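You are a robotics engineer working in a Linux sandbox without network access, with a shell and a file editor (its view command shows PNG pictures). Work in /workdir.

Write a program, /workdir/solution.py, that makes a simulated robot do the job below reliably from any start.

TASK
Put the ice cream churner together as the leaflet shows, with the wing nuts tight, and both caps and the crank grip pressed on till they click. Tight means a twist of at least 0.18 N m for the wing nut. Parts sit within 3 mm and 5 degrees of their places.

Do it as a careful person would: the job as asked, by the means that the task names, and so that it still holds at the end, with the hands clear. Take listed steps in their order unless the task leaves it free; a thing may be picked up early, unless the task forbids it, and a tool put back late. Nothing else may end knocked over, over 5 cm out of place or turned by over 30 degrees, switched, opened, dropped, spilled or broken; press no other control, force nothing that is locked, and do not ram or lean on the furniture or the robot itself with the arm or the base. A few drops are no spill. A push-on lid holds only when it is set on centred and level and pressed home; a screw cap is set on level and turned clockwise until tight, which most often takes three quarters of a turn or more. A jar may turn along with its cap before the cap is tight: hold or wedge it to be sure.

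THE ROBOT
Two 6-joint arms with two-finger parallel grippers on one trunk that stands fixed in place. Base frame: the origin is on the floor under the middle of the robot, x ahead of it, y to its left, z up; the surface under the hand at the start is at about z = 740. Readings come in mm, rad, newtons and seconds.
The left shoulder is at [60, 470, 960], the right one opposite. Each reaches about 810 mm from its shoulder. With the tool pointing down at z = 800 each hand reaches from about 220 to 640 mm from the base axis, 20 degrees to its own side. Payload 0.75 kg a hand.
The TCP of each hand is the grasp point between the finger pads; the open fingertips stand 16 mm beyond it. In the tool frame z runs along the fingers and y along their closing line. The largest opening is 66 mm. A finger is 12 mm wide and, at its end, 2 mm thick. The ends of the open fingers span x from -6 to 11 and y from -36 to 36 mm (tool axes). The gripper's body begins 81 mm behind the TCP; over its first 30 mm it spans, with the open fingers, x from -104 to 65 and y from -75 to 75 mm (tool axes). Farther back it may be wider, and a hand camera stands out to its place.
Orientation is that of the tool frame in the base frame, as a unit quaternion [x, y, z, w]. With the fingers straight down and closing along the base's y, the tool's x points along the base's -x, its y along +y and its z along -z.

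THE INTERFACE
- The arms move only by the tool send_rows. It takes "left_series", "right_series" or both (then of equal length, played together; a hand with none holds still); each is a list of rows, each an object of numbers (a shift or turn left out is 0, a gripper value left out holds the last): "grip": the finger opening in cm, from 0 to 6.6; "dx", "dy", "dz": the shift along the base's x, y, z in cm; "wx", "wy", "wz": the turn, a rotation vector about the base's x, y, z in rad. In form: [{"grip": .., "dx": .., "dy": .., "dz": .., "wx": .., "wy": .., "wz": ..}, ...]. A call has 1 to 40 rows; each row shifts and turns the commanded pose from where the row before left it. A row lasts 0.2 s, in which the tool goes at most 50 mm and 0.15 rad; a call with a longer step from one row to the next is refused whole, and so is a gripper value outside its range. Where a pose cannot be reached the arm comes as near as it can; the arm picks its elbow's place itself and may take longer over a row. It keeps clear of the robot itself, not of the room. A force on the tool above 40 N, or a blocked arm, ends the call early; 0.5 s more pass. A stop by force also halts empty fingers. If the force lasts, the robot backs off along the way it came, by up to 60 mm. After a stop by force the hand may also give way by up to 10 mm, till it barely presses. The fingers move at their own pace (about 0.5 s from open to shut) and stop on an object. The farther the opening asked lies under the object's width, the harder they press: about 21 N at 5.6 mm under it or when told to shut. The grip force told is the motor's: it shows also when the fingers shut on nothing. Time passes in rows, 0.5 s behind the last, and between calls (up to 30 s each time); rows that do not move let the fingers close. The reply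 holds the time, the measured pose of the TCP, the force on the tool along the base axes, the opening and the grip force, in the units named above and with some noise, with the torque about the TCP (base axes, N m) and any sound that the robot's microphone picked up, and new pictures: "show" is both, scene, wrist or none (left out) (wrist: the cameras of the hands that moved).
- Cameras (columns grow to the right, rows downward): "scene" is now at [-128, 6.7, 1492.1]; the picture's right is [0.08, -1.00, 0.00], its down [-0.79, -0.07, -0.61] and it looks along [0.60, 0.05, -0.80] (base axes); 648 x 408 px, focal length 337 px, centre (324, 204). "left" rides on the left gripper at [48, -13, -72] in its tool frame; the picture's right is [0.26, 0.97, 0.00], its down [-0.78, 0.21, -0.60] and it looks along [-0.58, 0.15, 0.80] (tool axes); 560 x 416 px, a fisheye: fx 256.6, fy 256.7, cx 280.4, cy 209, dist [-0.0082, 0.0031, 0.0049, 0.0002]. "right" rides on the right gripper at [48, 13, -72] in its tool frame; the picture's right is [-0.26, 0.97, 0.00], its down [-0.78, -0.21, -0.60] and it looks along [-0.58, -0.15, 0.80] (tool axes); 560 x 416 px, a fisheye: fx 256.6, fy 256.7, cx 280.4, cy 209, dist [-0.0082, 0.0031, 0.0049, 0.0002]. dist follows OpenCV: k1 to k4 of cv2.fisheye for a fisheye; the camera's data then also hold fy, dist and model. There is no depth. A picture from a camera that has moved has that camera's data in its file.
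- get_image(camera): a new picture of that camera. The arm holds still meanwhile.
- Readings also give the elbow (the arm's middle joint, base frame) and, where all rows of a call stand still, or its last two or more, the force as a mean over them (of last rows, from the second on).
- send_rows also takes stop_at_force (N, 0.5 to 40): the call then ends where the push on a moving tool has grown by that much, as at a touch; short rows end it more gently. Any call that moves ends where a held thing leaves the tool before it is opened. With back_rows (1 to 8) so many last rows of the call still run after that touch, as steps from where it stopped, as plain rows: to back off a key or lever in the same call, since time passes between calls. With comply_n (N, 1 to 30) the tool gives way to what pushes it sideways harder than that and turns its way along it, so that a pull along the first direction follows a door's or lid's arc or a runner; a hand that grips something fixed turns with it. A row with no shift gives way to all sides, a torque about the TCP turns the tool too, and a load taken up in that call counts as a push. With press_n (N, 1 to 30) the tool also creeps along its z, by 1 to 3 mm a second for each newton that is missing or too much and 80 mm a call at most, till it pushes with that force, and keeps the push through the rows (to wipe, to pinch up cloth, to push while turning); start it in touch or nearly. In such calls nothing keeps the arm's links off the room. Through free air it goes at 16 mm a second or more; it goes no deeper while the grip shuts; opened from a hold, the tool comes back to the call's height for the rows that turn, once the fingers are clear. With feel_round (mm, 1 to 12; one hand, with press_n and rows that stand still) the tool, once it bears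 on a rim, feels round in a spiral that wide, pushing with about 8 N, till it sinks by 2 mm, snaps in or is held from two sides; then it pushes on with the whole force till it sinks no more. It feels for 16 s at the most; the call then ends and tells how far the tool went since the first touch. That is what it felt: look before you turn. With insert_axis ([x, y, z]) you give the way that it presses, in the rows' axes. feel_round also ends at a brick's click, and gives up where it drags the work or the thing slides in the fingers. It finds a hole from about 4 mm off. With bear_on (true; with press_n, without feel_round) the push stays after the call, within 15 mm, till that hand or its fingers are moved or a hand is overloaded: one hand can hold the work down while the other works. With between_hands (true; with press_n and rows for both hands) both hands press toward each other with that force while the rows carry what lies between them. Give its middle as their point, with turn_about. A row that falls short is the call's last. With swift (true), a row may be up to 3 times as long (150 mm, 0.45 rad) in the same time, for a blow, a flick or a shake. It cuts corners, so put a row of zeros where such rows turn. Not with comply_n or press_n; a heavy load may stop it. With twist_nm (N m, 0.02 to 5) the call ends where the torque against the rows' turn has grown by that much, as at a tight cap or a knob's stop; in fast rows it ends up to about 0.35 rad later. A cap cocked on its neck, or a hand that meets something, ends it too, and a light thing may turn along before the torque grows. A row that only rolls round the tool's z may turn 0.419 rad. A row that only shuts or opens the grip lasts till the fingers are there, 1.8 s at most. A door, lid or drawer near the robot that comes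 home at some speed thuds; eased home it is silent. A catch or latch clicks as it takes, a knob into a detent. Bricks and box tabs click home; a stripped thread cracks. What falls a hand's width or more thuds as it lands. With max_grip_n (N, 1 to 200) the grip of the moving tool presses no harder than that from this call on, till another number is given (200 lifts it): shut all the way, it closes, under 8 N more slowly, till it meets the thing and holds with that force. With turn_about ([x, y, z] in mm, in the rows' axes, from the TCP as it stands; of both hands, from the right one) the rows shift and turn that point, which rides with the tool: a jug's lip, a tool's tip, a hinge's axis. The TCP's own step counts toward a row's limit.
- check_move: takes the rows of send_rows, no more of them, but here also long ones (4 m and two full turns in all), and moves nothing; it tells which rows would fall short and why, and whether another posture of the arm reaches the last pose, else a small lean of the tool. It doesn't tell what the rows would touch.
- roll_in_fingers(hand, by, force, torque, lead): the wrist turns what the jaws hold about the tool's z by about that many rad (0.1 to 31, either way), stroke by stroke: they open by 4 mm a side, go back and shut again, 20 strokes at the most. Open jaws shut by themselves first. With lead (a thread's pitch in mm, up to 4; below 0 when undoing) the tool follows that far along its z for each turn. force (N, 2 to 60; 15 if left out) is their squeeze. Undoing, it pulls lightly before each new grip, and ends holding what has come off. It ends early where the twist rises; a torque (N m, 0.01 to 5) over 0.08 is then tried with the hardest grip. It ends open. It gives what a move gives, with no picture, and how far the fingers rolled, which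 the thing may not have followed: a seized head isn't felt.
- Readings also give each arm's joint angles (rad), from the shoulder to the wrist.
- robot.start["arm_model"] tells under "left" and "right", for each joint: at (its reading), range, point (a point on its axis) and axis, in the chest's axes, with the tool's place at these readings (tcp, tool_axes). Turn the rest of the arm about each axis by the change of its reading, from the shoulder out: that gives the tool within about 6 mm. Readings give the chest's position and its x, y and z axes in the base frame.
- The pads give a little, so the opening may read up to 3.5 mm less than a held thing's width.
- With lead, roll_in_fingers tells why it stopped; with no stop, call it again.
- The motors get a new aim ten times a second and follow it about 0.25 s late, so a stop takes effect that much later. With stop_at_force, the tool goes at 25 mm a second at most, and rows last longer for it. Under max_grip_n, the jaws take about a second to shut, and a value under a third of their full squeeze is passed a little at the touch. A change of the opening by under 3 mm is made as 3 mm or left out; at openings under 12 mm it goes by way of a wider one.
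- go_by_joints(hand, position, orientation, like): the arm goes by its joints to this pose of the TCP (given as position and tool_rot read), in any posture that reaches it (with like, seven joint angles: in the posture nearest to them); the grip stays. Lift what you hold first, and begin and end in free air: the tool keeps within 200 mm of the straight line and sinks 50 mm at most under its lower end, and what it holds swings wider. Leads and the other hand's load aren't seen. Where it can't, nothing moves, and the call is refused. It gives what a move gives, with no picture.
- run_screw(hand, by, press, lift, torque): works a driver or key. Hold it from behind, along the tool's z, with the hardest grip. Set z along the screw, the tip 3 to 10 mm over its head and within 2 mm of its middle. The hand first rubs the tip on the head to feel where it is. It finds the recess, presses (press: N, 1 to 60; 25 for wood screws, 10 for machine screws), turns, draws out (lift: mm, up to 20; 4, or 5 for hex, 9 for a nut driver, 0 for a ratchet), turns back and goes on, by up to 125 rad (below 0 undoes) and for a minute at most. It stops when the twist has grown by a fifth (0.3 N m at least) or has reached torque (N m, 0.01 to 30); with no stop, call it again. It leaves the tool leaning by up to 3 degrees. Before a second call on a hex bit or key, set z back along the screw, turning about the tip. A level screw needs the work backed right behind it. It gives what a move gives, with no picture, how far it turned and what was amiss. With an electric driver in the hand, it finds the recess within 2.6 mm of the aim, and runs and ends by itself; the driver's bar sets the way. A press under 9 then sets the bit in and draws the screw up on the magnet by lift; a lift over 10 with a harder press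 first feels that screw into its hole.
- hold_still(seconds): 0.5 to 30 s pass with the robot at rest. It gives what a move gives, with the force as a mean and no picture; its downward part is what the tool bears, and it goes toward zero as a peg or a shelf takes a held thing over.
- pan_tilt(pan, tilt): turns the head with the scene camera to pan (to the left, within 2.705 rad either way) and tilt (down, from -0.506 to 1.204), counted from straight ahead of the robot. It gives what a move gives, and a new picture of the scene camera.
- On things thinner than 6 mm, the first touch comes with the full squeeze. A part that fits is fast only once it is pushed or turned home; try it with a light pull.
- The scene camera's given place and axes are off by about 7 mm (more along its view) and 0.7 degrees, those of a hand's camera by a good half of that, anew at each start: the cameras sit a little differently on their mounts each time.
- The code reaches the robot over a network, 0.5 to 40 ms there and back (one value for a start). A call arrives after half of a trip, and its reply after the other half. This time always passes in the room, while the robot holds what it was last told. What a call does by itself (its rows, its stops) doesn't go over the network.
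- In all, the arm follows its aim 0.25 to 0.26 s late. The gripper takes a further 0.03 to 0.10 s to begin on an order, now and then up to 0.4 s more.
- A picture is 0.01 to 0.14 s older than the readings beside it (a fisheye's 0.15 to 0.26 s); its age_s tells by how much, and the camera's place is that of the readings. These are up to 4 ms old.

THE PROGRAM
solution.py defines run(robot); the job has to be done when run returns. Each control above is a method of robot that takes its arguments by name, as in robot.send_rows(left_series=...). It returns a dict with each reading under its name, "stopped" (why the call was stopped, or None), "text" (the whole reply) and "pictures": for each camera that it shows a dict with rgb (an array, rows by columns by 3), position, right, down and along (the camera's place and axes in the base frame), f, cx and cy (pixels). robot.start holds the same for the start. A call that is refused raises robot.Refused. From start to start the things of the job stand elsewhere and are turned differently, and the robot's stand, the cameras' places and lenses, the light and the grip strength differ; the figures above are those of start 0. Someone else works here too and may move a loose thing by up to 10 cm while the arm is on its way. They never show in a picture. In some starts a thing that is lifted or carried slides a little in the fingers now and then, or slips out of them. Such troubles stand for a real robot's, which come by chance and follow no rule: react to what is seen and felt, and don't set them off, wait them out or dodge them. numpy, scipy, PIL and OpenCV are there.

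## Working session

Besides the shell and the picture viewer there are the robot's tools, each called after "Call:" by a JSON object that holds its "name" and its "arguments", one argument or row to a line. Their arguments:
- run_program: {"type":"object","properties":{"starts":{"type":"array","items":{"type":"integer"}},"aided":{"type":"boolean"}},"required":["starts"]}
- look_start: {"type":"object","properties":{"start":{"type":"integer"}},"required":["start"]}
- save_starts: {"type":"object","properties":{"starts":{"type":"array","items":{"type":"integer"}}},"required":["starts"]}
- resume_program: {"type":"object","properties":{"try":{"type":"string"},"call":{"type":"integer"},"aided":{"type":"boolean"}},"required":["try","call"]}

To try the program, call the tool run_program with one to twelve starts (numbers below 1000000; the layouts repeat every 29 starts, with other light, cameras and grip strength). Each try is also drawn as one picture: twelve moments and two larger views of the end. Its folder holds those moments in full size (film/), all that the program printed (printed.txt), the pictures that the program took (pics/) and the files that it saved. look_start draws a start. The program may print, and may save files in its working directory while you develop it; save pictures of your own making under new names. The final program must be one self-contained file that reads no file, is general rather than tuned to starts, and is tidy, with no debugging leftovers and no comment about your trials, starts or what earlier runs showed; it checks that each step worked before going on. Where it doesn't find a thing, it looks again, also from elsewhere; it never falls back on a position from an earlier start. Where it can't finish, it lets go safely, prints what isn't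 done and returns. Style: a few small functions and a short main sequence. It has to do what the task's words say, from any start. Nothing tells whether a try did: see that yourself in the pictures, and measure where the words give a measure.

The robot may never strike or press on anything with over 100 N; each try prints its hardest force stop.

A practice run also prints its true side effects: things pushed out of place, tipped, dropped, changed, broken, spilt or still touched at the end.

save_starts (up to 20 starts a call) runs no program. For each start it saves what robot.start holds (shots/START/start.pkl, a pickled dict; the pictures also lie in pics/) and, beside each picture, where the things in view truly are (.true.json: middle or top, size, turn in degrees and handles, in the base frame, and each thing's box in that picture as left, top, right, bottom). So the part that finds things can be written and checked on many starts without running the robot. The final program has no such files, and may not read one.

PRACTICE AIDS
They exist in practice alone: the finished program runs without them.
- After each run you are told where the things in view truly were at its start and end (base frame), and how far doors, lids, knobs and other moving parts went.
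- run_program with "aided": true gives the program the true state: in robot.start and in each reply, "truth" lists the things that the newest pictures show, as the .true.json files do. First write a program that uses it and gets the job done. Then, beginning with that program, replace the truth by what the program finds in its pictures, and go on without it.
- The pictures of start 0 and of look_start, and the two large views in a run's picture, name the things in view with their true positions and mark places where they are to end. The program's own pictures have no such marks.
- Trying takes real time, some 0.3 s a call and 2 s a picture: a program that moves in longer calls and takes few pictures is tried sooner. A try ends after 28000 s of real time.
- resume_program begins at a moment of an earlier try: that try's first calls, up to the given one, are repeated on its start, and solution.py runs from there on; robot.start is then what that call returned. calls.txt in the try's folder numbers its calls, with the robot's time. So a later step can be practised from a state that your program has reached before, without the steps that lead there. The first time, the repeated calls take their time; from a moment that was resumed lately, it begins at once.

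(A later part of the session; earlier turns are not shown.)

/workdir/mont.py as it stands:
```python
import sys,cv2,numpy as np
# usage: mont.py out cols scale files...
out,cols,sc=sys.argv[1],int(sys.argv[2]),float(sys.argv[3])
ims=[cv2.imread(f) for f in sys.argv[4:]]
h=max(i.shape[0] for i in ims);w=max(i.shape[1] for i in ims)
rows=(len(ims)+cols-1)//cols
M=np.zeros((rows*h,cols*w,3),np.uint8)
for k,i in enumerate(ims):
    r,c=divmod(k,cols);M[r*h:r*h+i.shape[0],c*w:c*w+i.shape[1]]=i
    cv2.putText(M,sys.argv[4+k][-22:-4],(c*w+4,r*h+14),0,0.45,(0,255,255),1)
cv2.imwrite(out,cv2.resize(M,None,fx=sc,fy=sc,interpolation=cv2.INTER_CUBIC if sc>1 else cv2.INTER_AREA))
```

View /workdir/tmp/a.png

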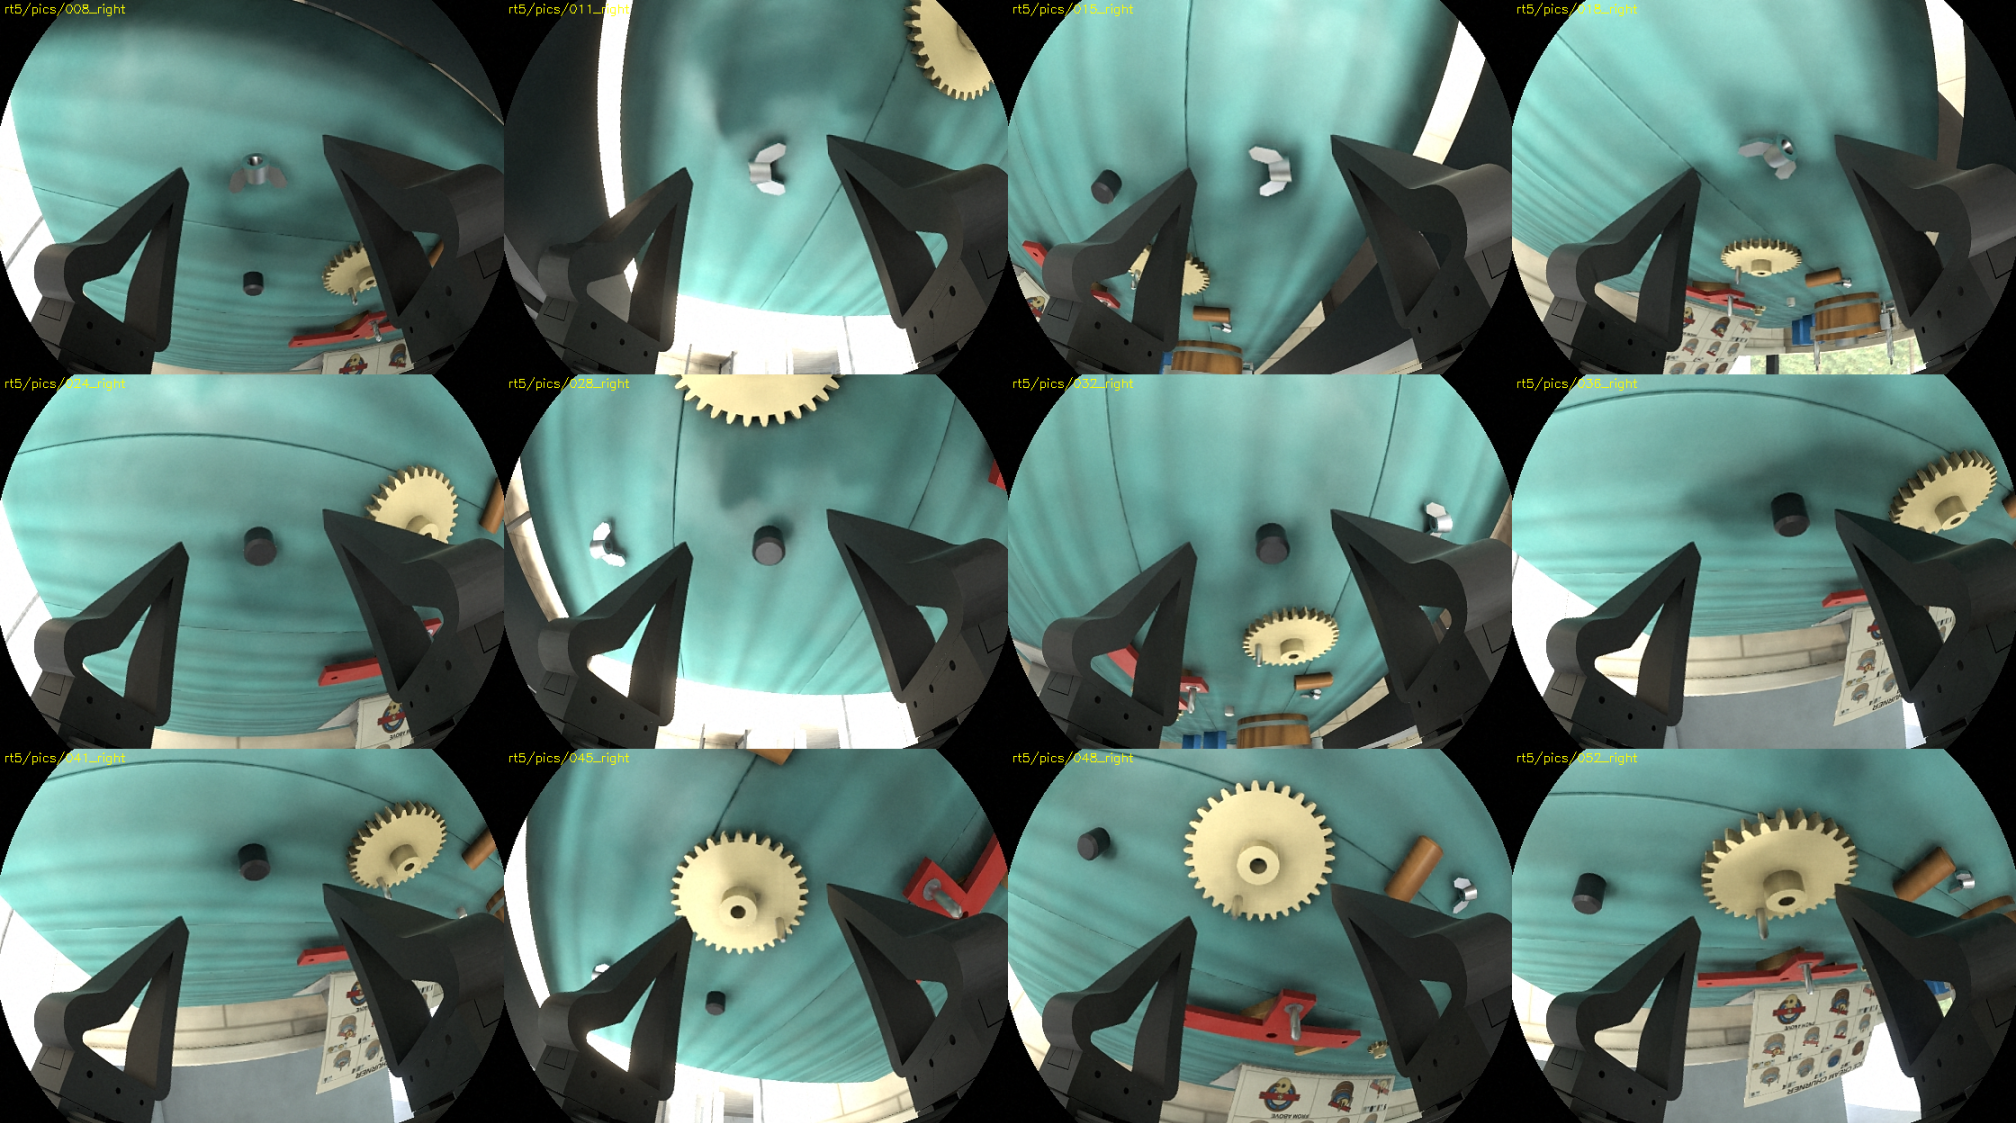

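```bash
cd /workdir; grep -n "force\|block" runs/008_start5/printed.txt | cut -c1-200; head -n 40 runs/008_start5/printed.txt | cut -c1-170;  python3 mont.py tmp/a.png 4 0.9 $(ls runs/008_start5/pics/*right.png | tail -n +14 | head -14 | sed -n '1,4p;7,14p'); python3 mont.py tmp/b.png 3 1.15 $(ls runs/008_start5/pics/*left.png | tail -n 18 | head -9)
```

```text
44:  ! stopped in row 2 (right hand): the arm was blocked; the commanded pose is now the measured one []
46:  ! stopped in row 2 (right hand): the arm was blocked; the commanded pose is now the measured one []
47:  ! stopped in row 3 (right hand): the force on the tool passed its limit at 40 N (the readings are from after the stop); the commanded pose is now the measured one ['right hand out of reach, appro
57:  ! stopped in row 1 (right hand): the arm was blocked; the commanded pose is now the measured one ['right hand out of reach, approached as far as the arm can: row 1 (row 1: joint 4, 6 at its end (
7 right [ 265. -362.  746.] 35 0 0 [-2.03  1.49 -1.8 ] [-0.08  0.33  0.6 ]
10 right [ 265. -362.  746.] 35 0 1.5 [-1.09 -0.44  0.1 ] [-0.31 -0.09 -0.25]
13 right [ 265. -362.  746.] 35 0 -1.5 [ 2.16  1.23 -1.1 ] [-0.23  0.28 -0.47]
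  ! None ["right hand out of reach, approached as far as the arm can: row 6 (row 6: the arm would meet the robot's body; short by 2.0 mm and 0.087 rad)"]
  ! None ["right hand out of reach, approached as far as the arm can: row 1 (row 1: the arm would meet the robot's body; short by 3.0 mm and 0.122 rad)"]
16 right [ 265. -362.  746.] 30 0.5 0 [18.37  0.94  8.96] [-16.88   5.92  46.67]
21 right [ 371. -340.  748.] 35 0 0 [-1.46 -0.41 -0.6 ] [ 0.36 -0.04  0.16]
24 right [ 371. -340.  748.] 35 0 1.5 [-0.25 -0.2  -0.8 ] [-0.07  0.32 -0.34]
27 right [ 371. -340.  748.] 35 0 -1.5 [ 2.71  2.81 -4.1 ] [-0.21  0.29  0.18]
  ! None ['right hand out of reach, approached as far as the arm can: row 13 (row 13: joint 6 at its end (1 is at the shoulder); short by 2.0 mm and 0.07 rad)']
  ! None ['right hand out of reach, approached as far as the arm can: row 1 (row 1: joint 6 at its end (1 is at the shoulder); short by 6.0 mm and 0.052 rad)']
30 right [ 371. -340.  748.] 30 0.5 0 [ 4.72 -3.18  5.96] [-1.05  0.93  2.61]
  ! None ["right hand out of reach, approached as far as the arm can: row 2 (row 2: the arm can't take that pose from this posture; short by 25.0 mm and 0.0 rad)"]
  ! None ["right hand out of reach, approached as far as the arm can: row 1 (row 1: the arm can't take that pose from this posture; short by 23.0 mm and 0.105 rad)"]
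  ! None ["right hand out of reach, approached as far as the arm can: row 1 (row 1: the arm can't take that pose from this posture; short by 20.0 mm and 0.105 rad)"]
  ! None ["right hand out of reach, approached as far as the arm can: row 1 (row 1: the arm can't take that pose from this posture; short by 26.0 mm and 0.122 rad)"]
35 right [ 345. -238.  760.] 35 0 0 [  12.53 -104.73    7.2 ] [ 13.54 -22.86 -13.15]
  ! None ['right hand out of reach, approached as far as the arm can: row 1 (row 1: joint 4 at its end (1 is at the shoulder); short by 5.0 mm and 0.122 rad)']
38 right [ 345. -238.  760.] 35 0 1.5 [ 3.87 -2.63  0.3 ] [-3.83 -2.21  1.11]
  ! None ['right hand out of reach, approached as far as the arm can: row 12 (row 12: joint 4 at its end (1 is at the shoulder); short by 1.0 mm and 0.14 rad)']
  ! None ['right hand out of reach, approached as far as the arm can: row 2 (row 2: joint 4, 6 at its end (1 is at the shoulder); short by 3.0 mm and 0.122 rad)']
41 right [ 345. -238.  760.] 35 0 -1.5 [-5.52 14.57  0.3 ] [ -0.3   -4.67 -84.77]
44 right [ 345. -238.  760.] 30 0.5 0 [-0.44 -0.01 -0.14] [ 0.34  0.29 -0.22]
  ! None ['right hand out of reach, approached as far as the arm can: row 4 (row 4: joint 4, 6 at its end (1 is at the shoulder); short by 21.0 mm and 0.122 rad)']
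  ! None ['right hand out of reach, approached as far as the arm can: row 2 (row 2: joint 4, 6 at its end (1 is at the shoulder); short by 10.0 mm and 0.052 rad)']
  ! None ['right hand out of reach, approached as far as the arm can: row 2 (row 2: joint 4, 6 at its end (1 is at the shoulder); short by 21.0 mm and 0.087 rad)']
49 right [ 304. -150.  749.] 35 0 0 [  5.6  -11.37  16.9 ] [-0.33 -5.02 -0.67]
  ! None ['right hand out of reach, approached as far as the arm can: row 1 (row 1: joint 4 at its end (1 is at the shoulder); short by 3.0 mm and 0.122 rad)']
52 right [ 304. -150.  749.] 35 0 1.5 [-1.76  0.77 -1.  ] [-2.24 -3.88  1.19]
  ! None ['right hand out of reach, approached as far as the arm can: row 12 (row 12: joint 4 at its end (1 is at the shoulder); short by 2.0 mm and 0.14 rad)']
  ! None ['right hand out of reach, approached as far as the arm can: row 2 (row 2: joint 4, 6 at its end (1 is at the shoulder); short by 3.0 mm and 0.122 rad)']
55 right [ 304. -150.  749.] 35 0 -1.5 [-15.25  12.92  -0.7 ] [  1.33  -4.66 -84.16]
58 right [ 304. -150.  749.] 30 0.5 0 [0.1  0.81 0.16] [ 0.4   0.18 -0.24]
  ! None ['right hand out of reach, approached as far as the arm can: row 2 (row 2: joint 4, 6 at its end (1 is at the shoulder); short by 9.0 mm and 0.087 rad)']
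  ! None ['right hand out of reach, approached as far as the arm can: row 2 (row 2: joint 4, 6 at its end (1 is at the shoulder); short by 11.0 mm and 0.07 rad)']
  ! None ['right hand out of reach, approached as far as the arm can: row 2 (row 2: joint 4, 6 at its end (1 is at the shoulder); short by 22.0 mm and 0.105 rad)']
63 right [290. -91. 746.] 35 0 0 [  4.08 -11.88  17.1 ] [ 1.68 -6.03 -0.48]
  ! None ['right hand out of reach, approached as far as the arm can: row 1 (row 1: joint 4 at its end (1 is at the shoulder); short by 3.0 mm and 0.122 rad)']
66 right [290. -91. 746.] 35 0 1.5 [ 0.44 -1.16 -1.5 ] [-2.11 -4.33  1.4 ]
  ! None ['right hand out of reach, approached as far as the arm can: row 12 (row 12: joint 4 at its end (1 is at the shoulder); short by 2.0 mm and 0.14 rad)']
```

View /workdir/tmp/a.png

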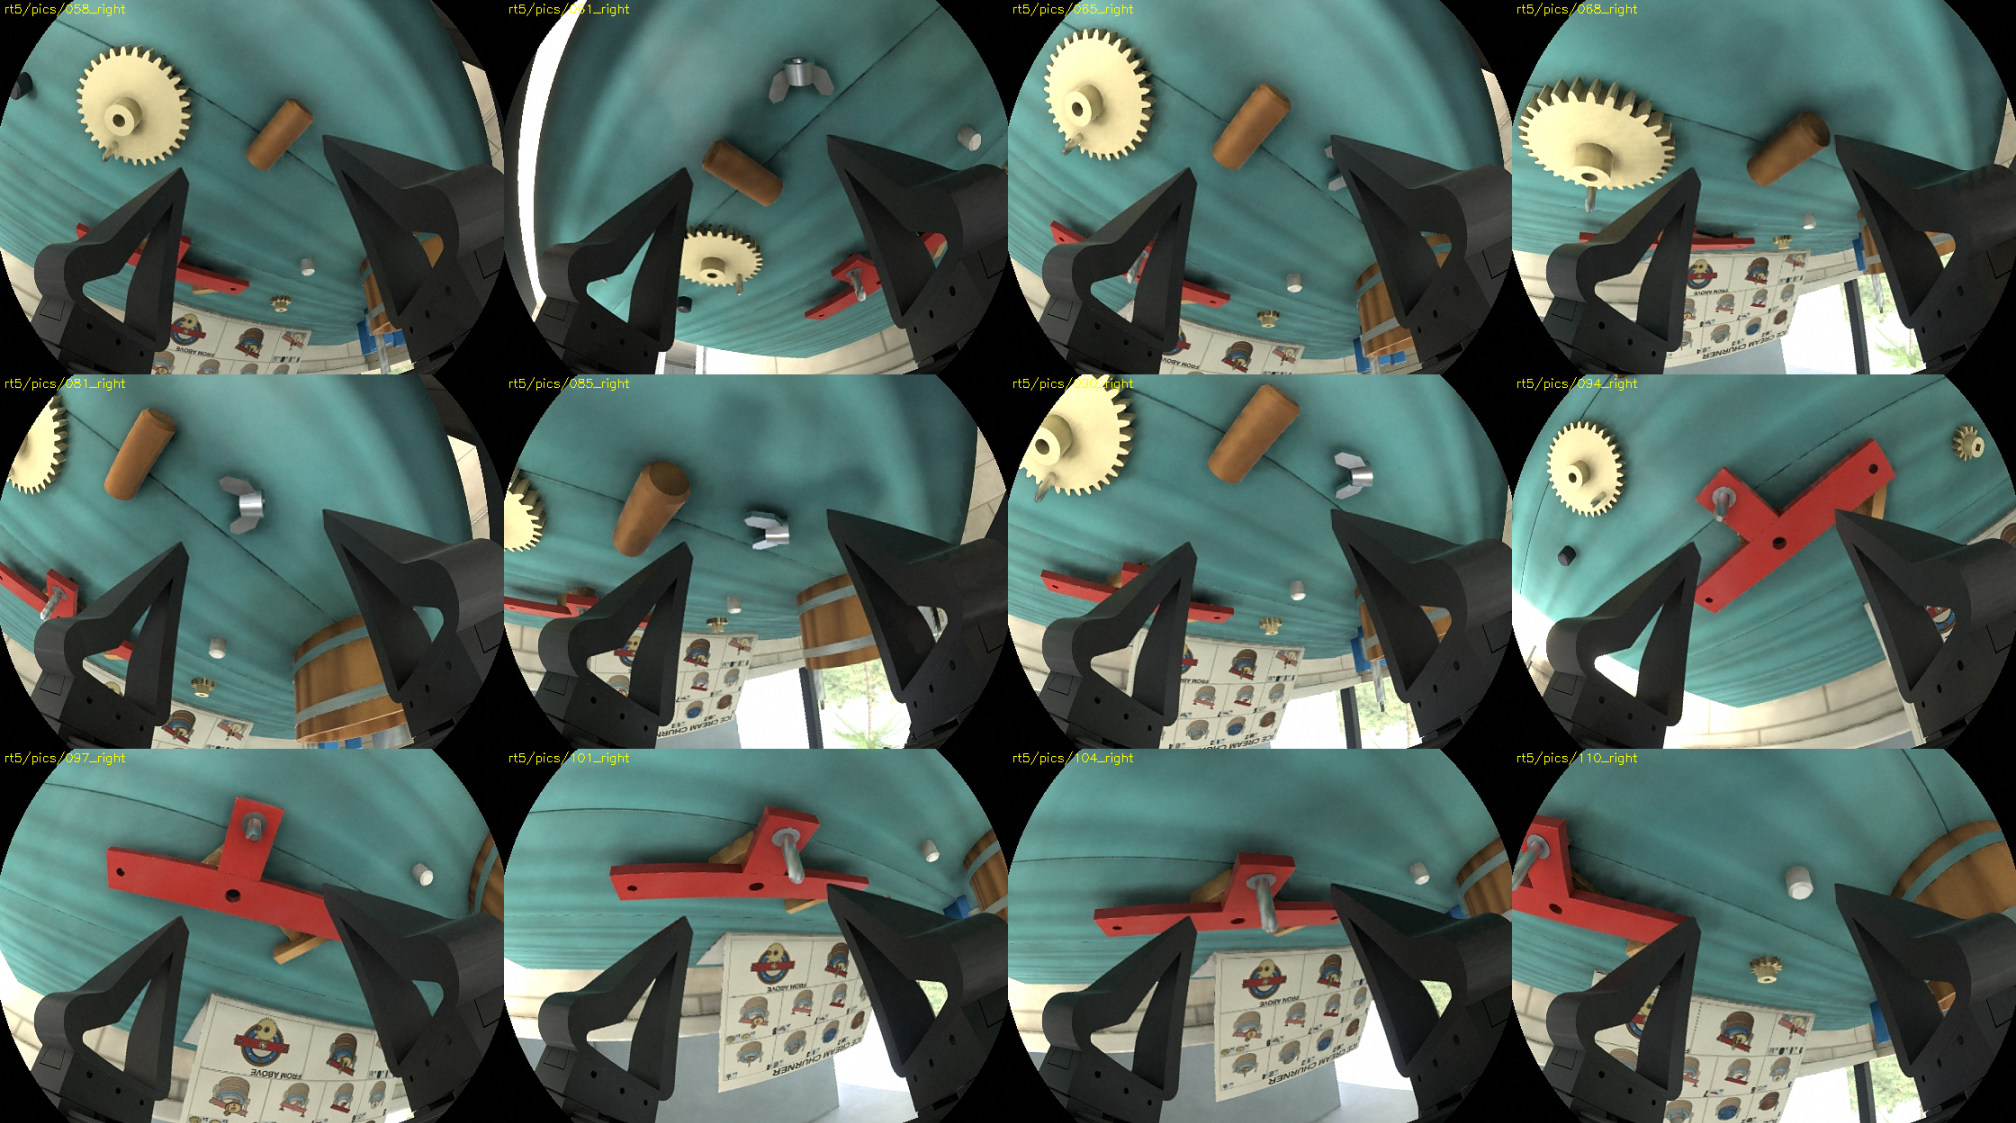

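View /workdir/tmp/b.png

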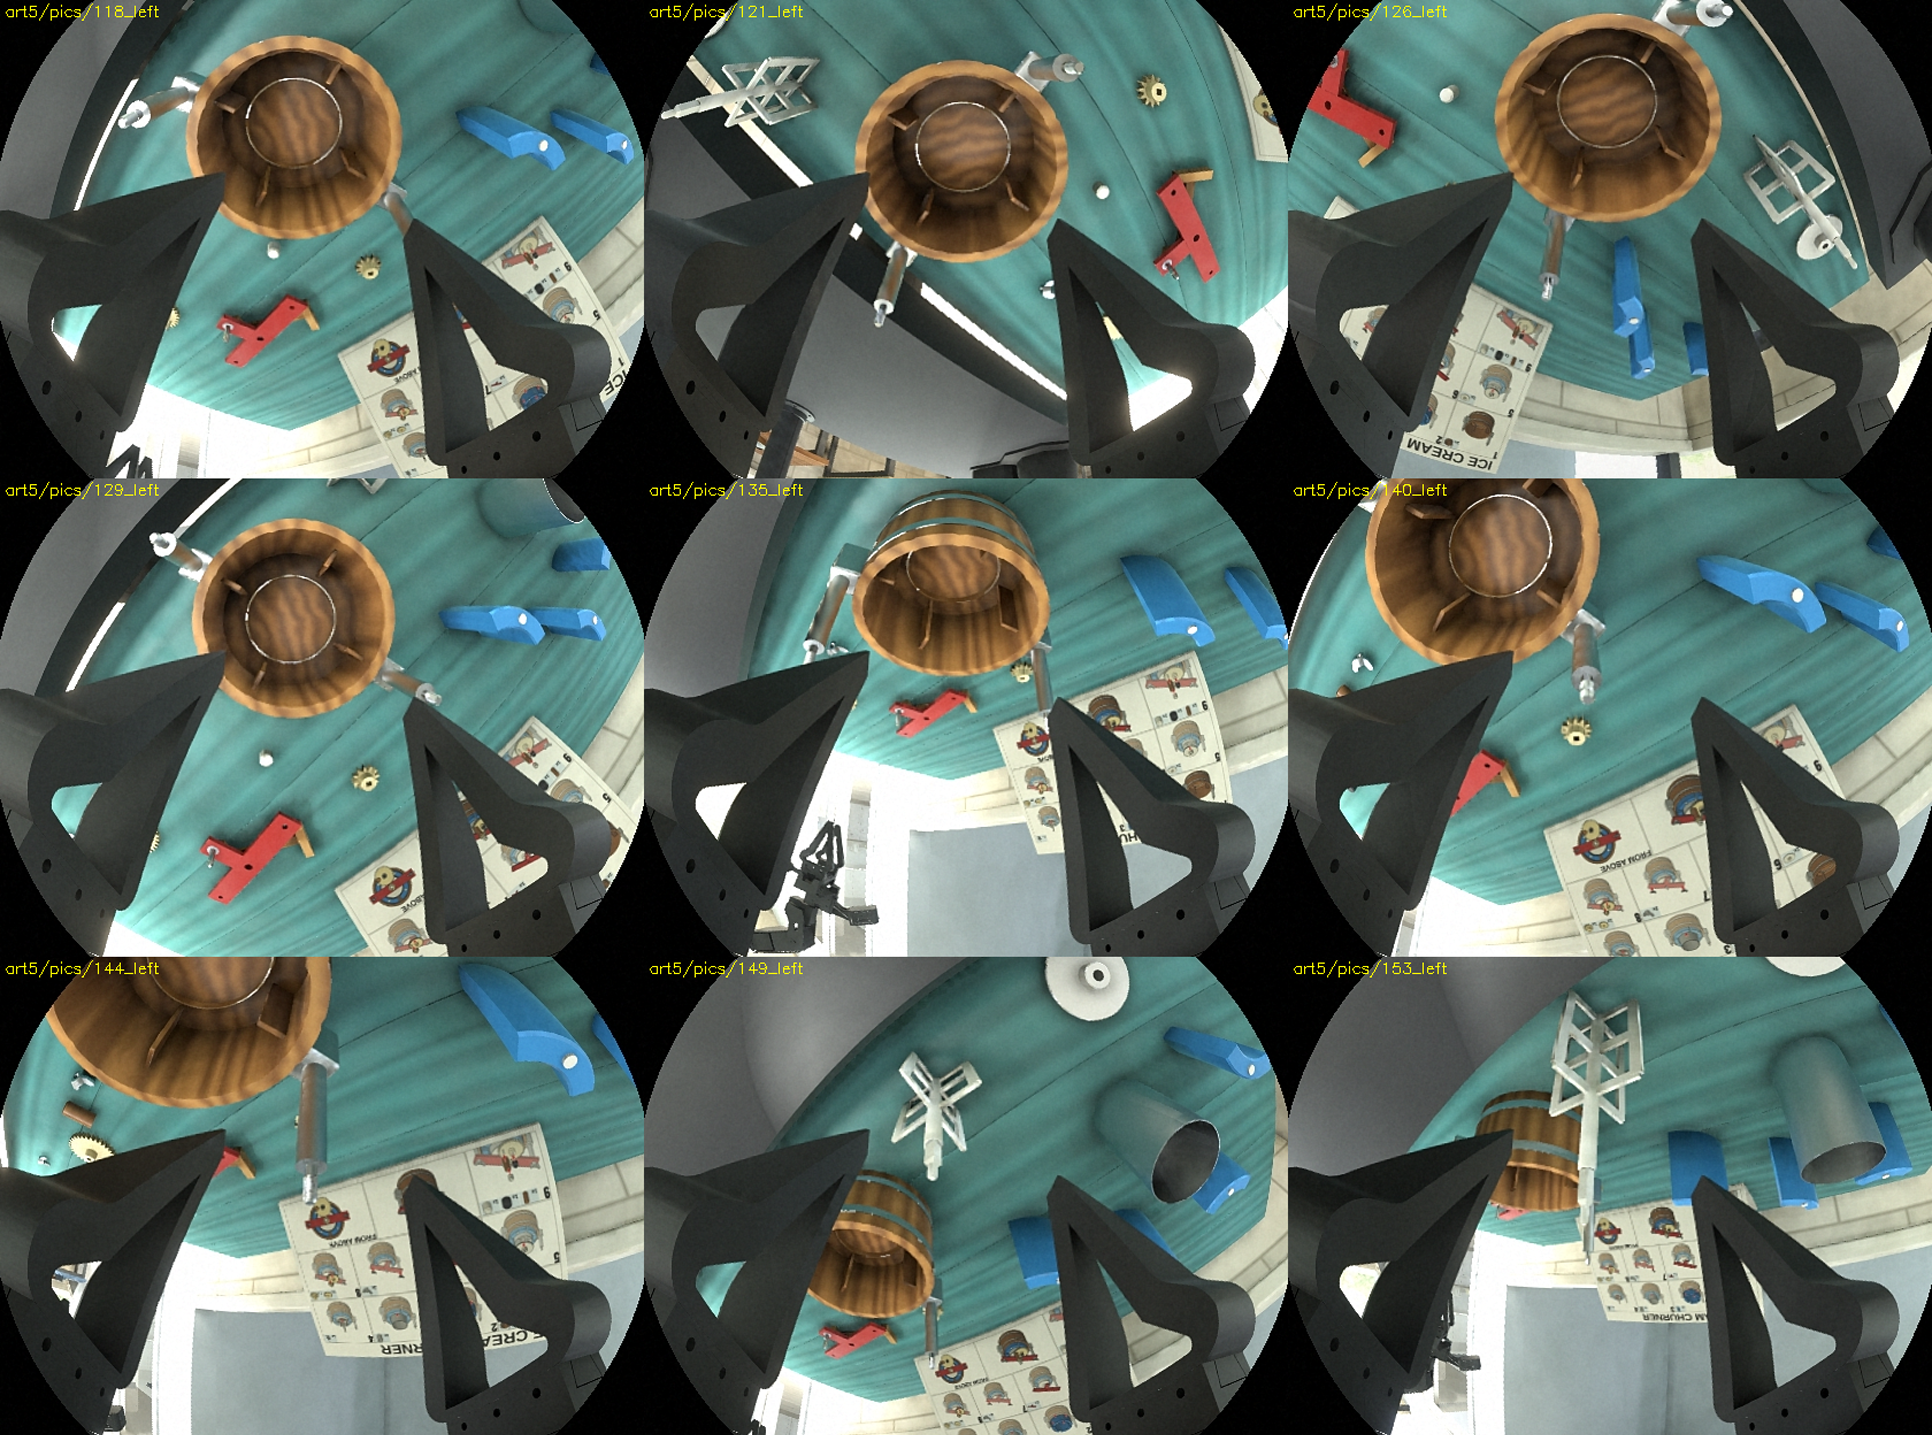

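```bash
cd /workdir; python3 mont.py tmp/b.png 3 1.15 $(ls runs/008_start5/pics/*left.png | tail -n 9); python3 - <<'E'
import cv2,numpy as np
def crop(f,x,y,r,s=500): 
    im=cv2.imread('runs/008_start5/pics/'+f+'.png'); return cv2.resize(im[max(0,y-r):y+r,x-r:x+r],(s,s),interpolation=cv2.INTER_CUBIC)
a=[crop('008_right',286,190,45),crop('011_right',295,188,45),crop('061_right',330,88,45),crop('085_right',292,172,45),crop('104_right',285,170,60),crop('144_left',270,190,45),crop('153_left',262,215,70),crop('052_right',298,150,100)]
cv2.imwrite('tmp/a.png',np.vstack([np.hstack(a[:4]),np.hstack(a[4:])]))
E
```

```text
(no output)
```

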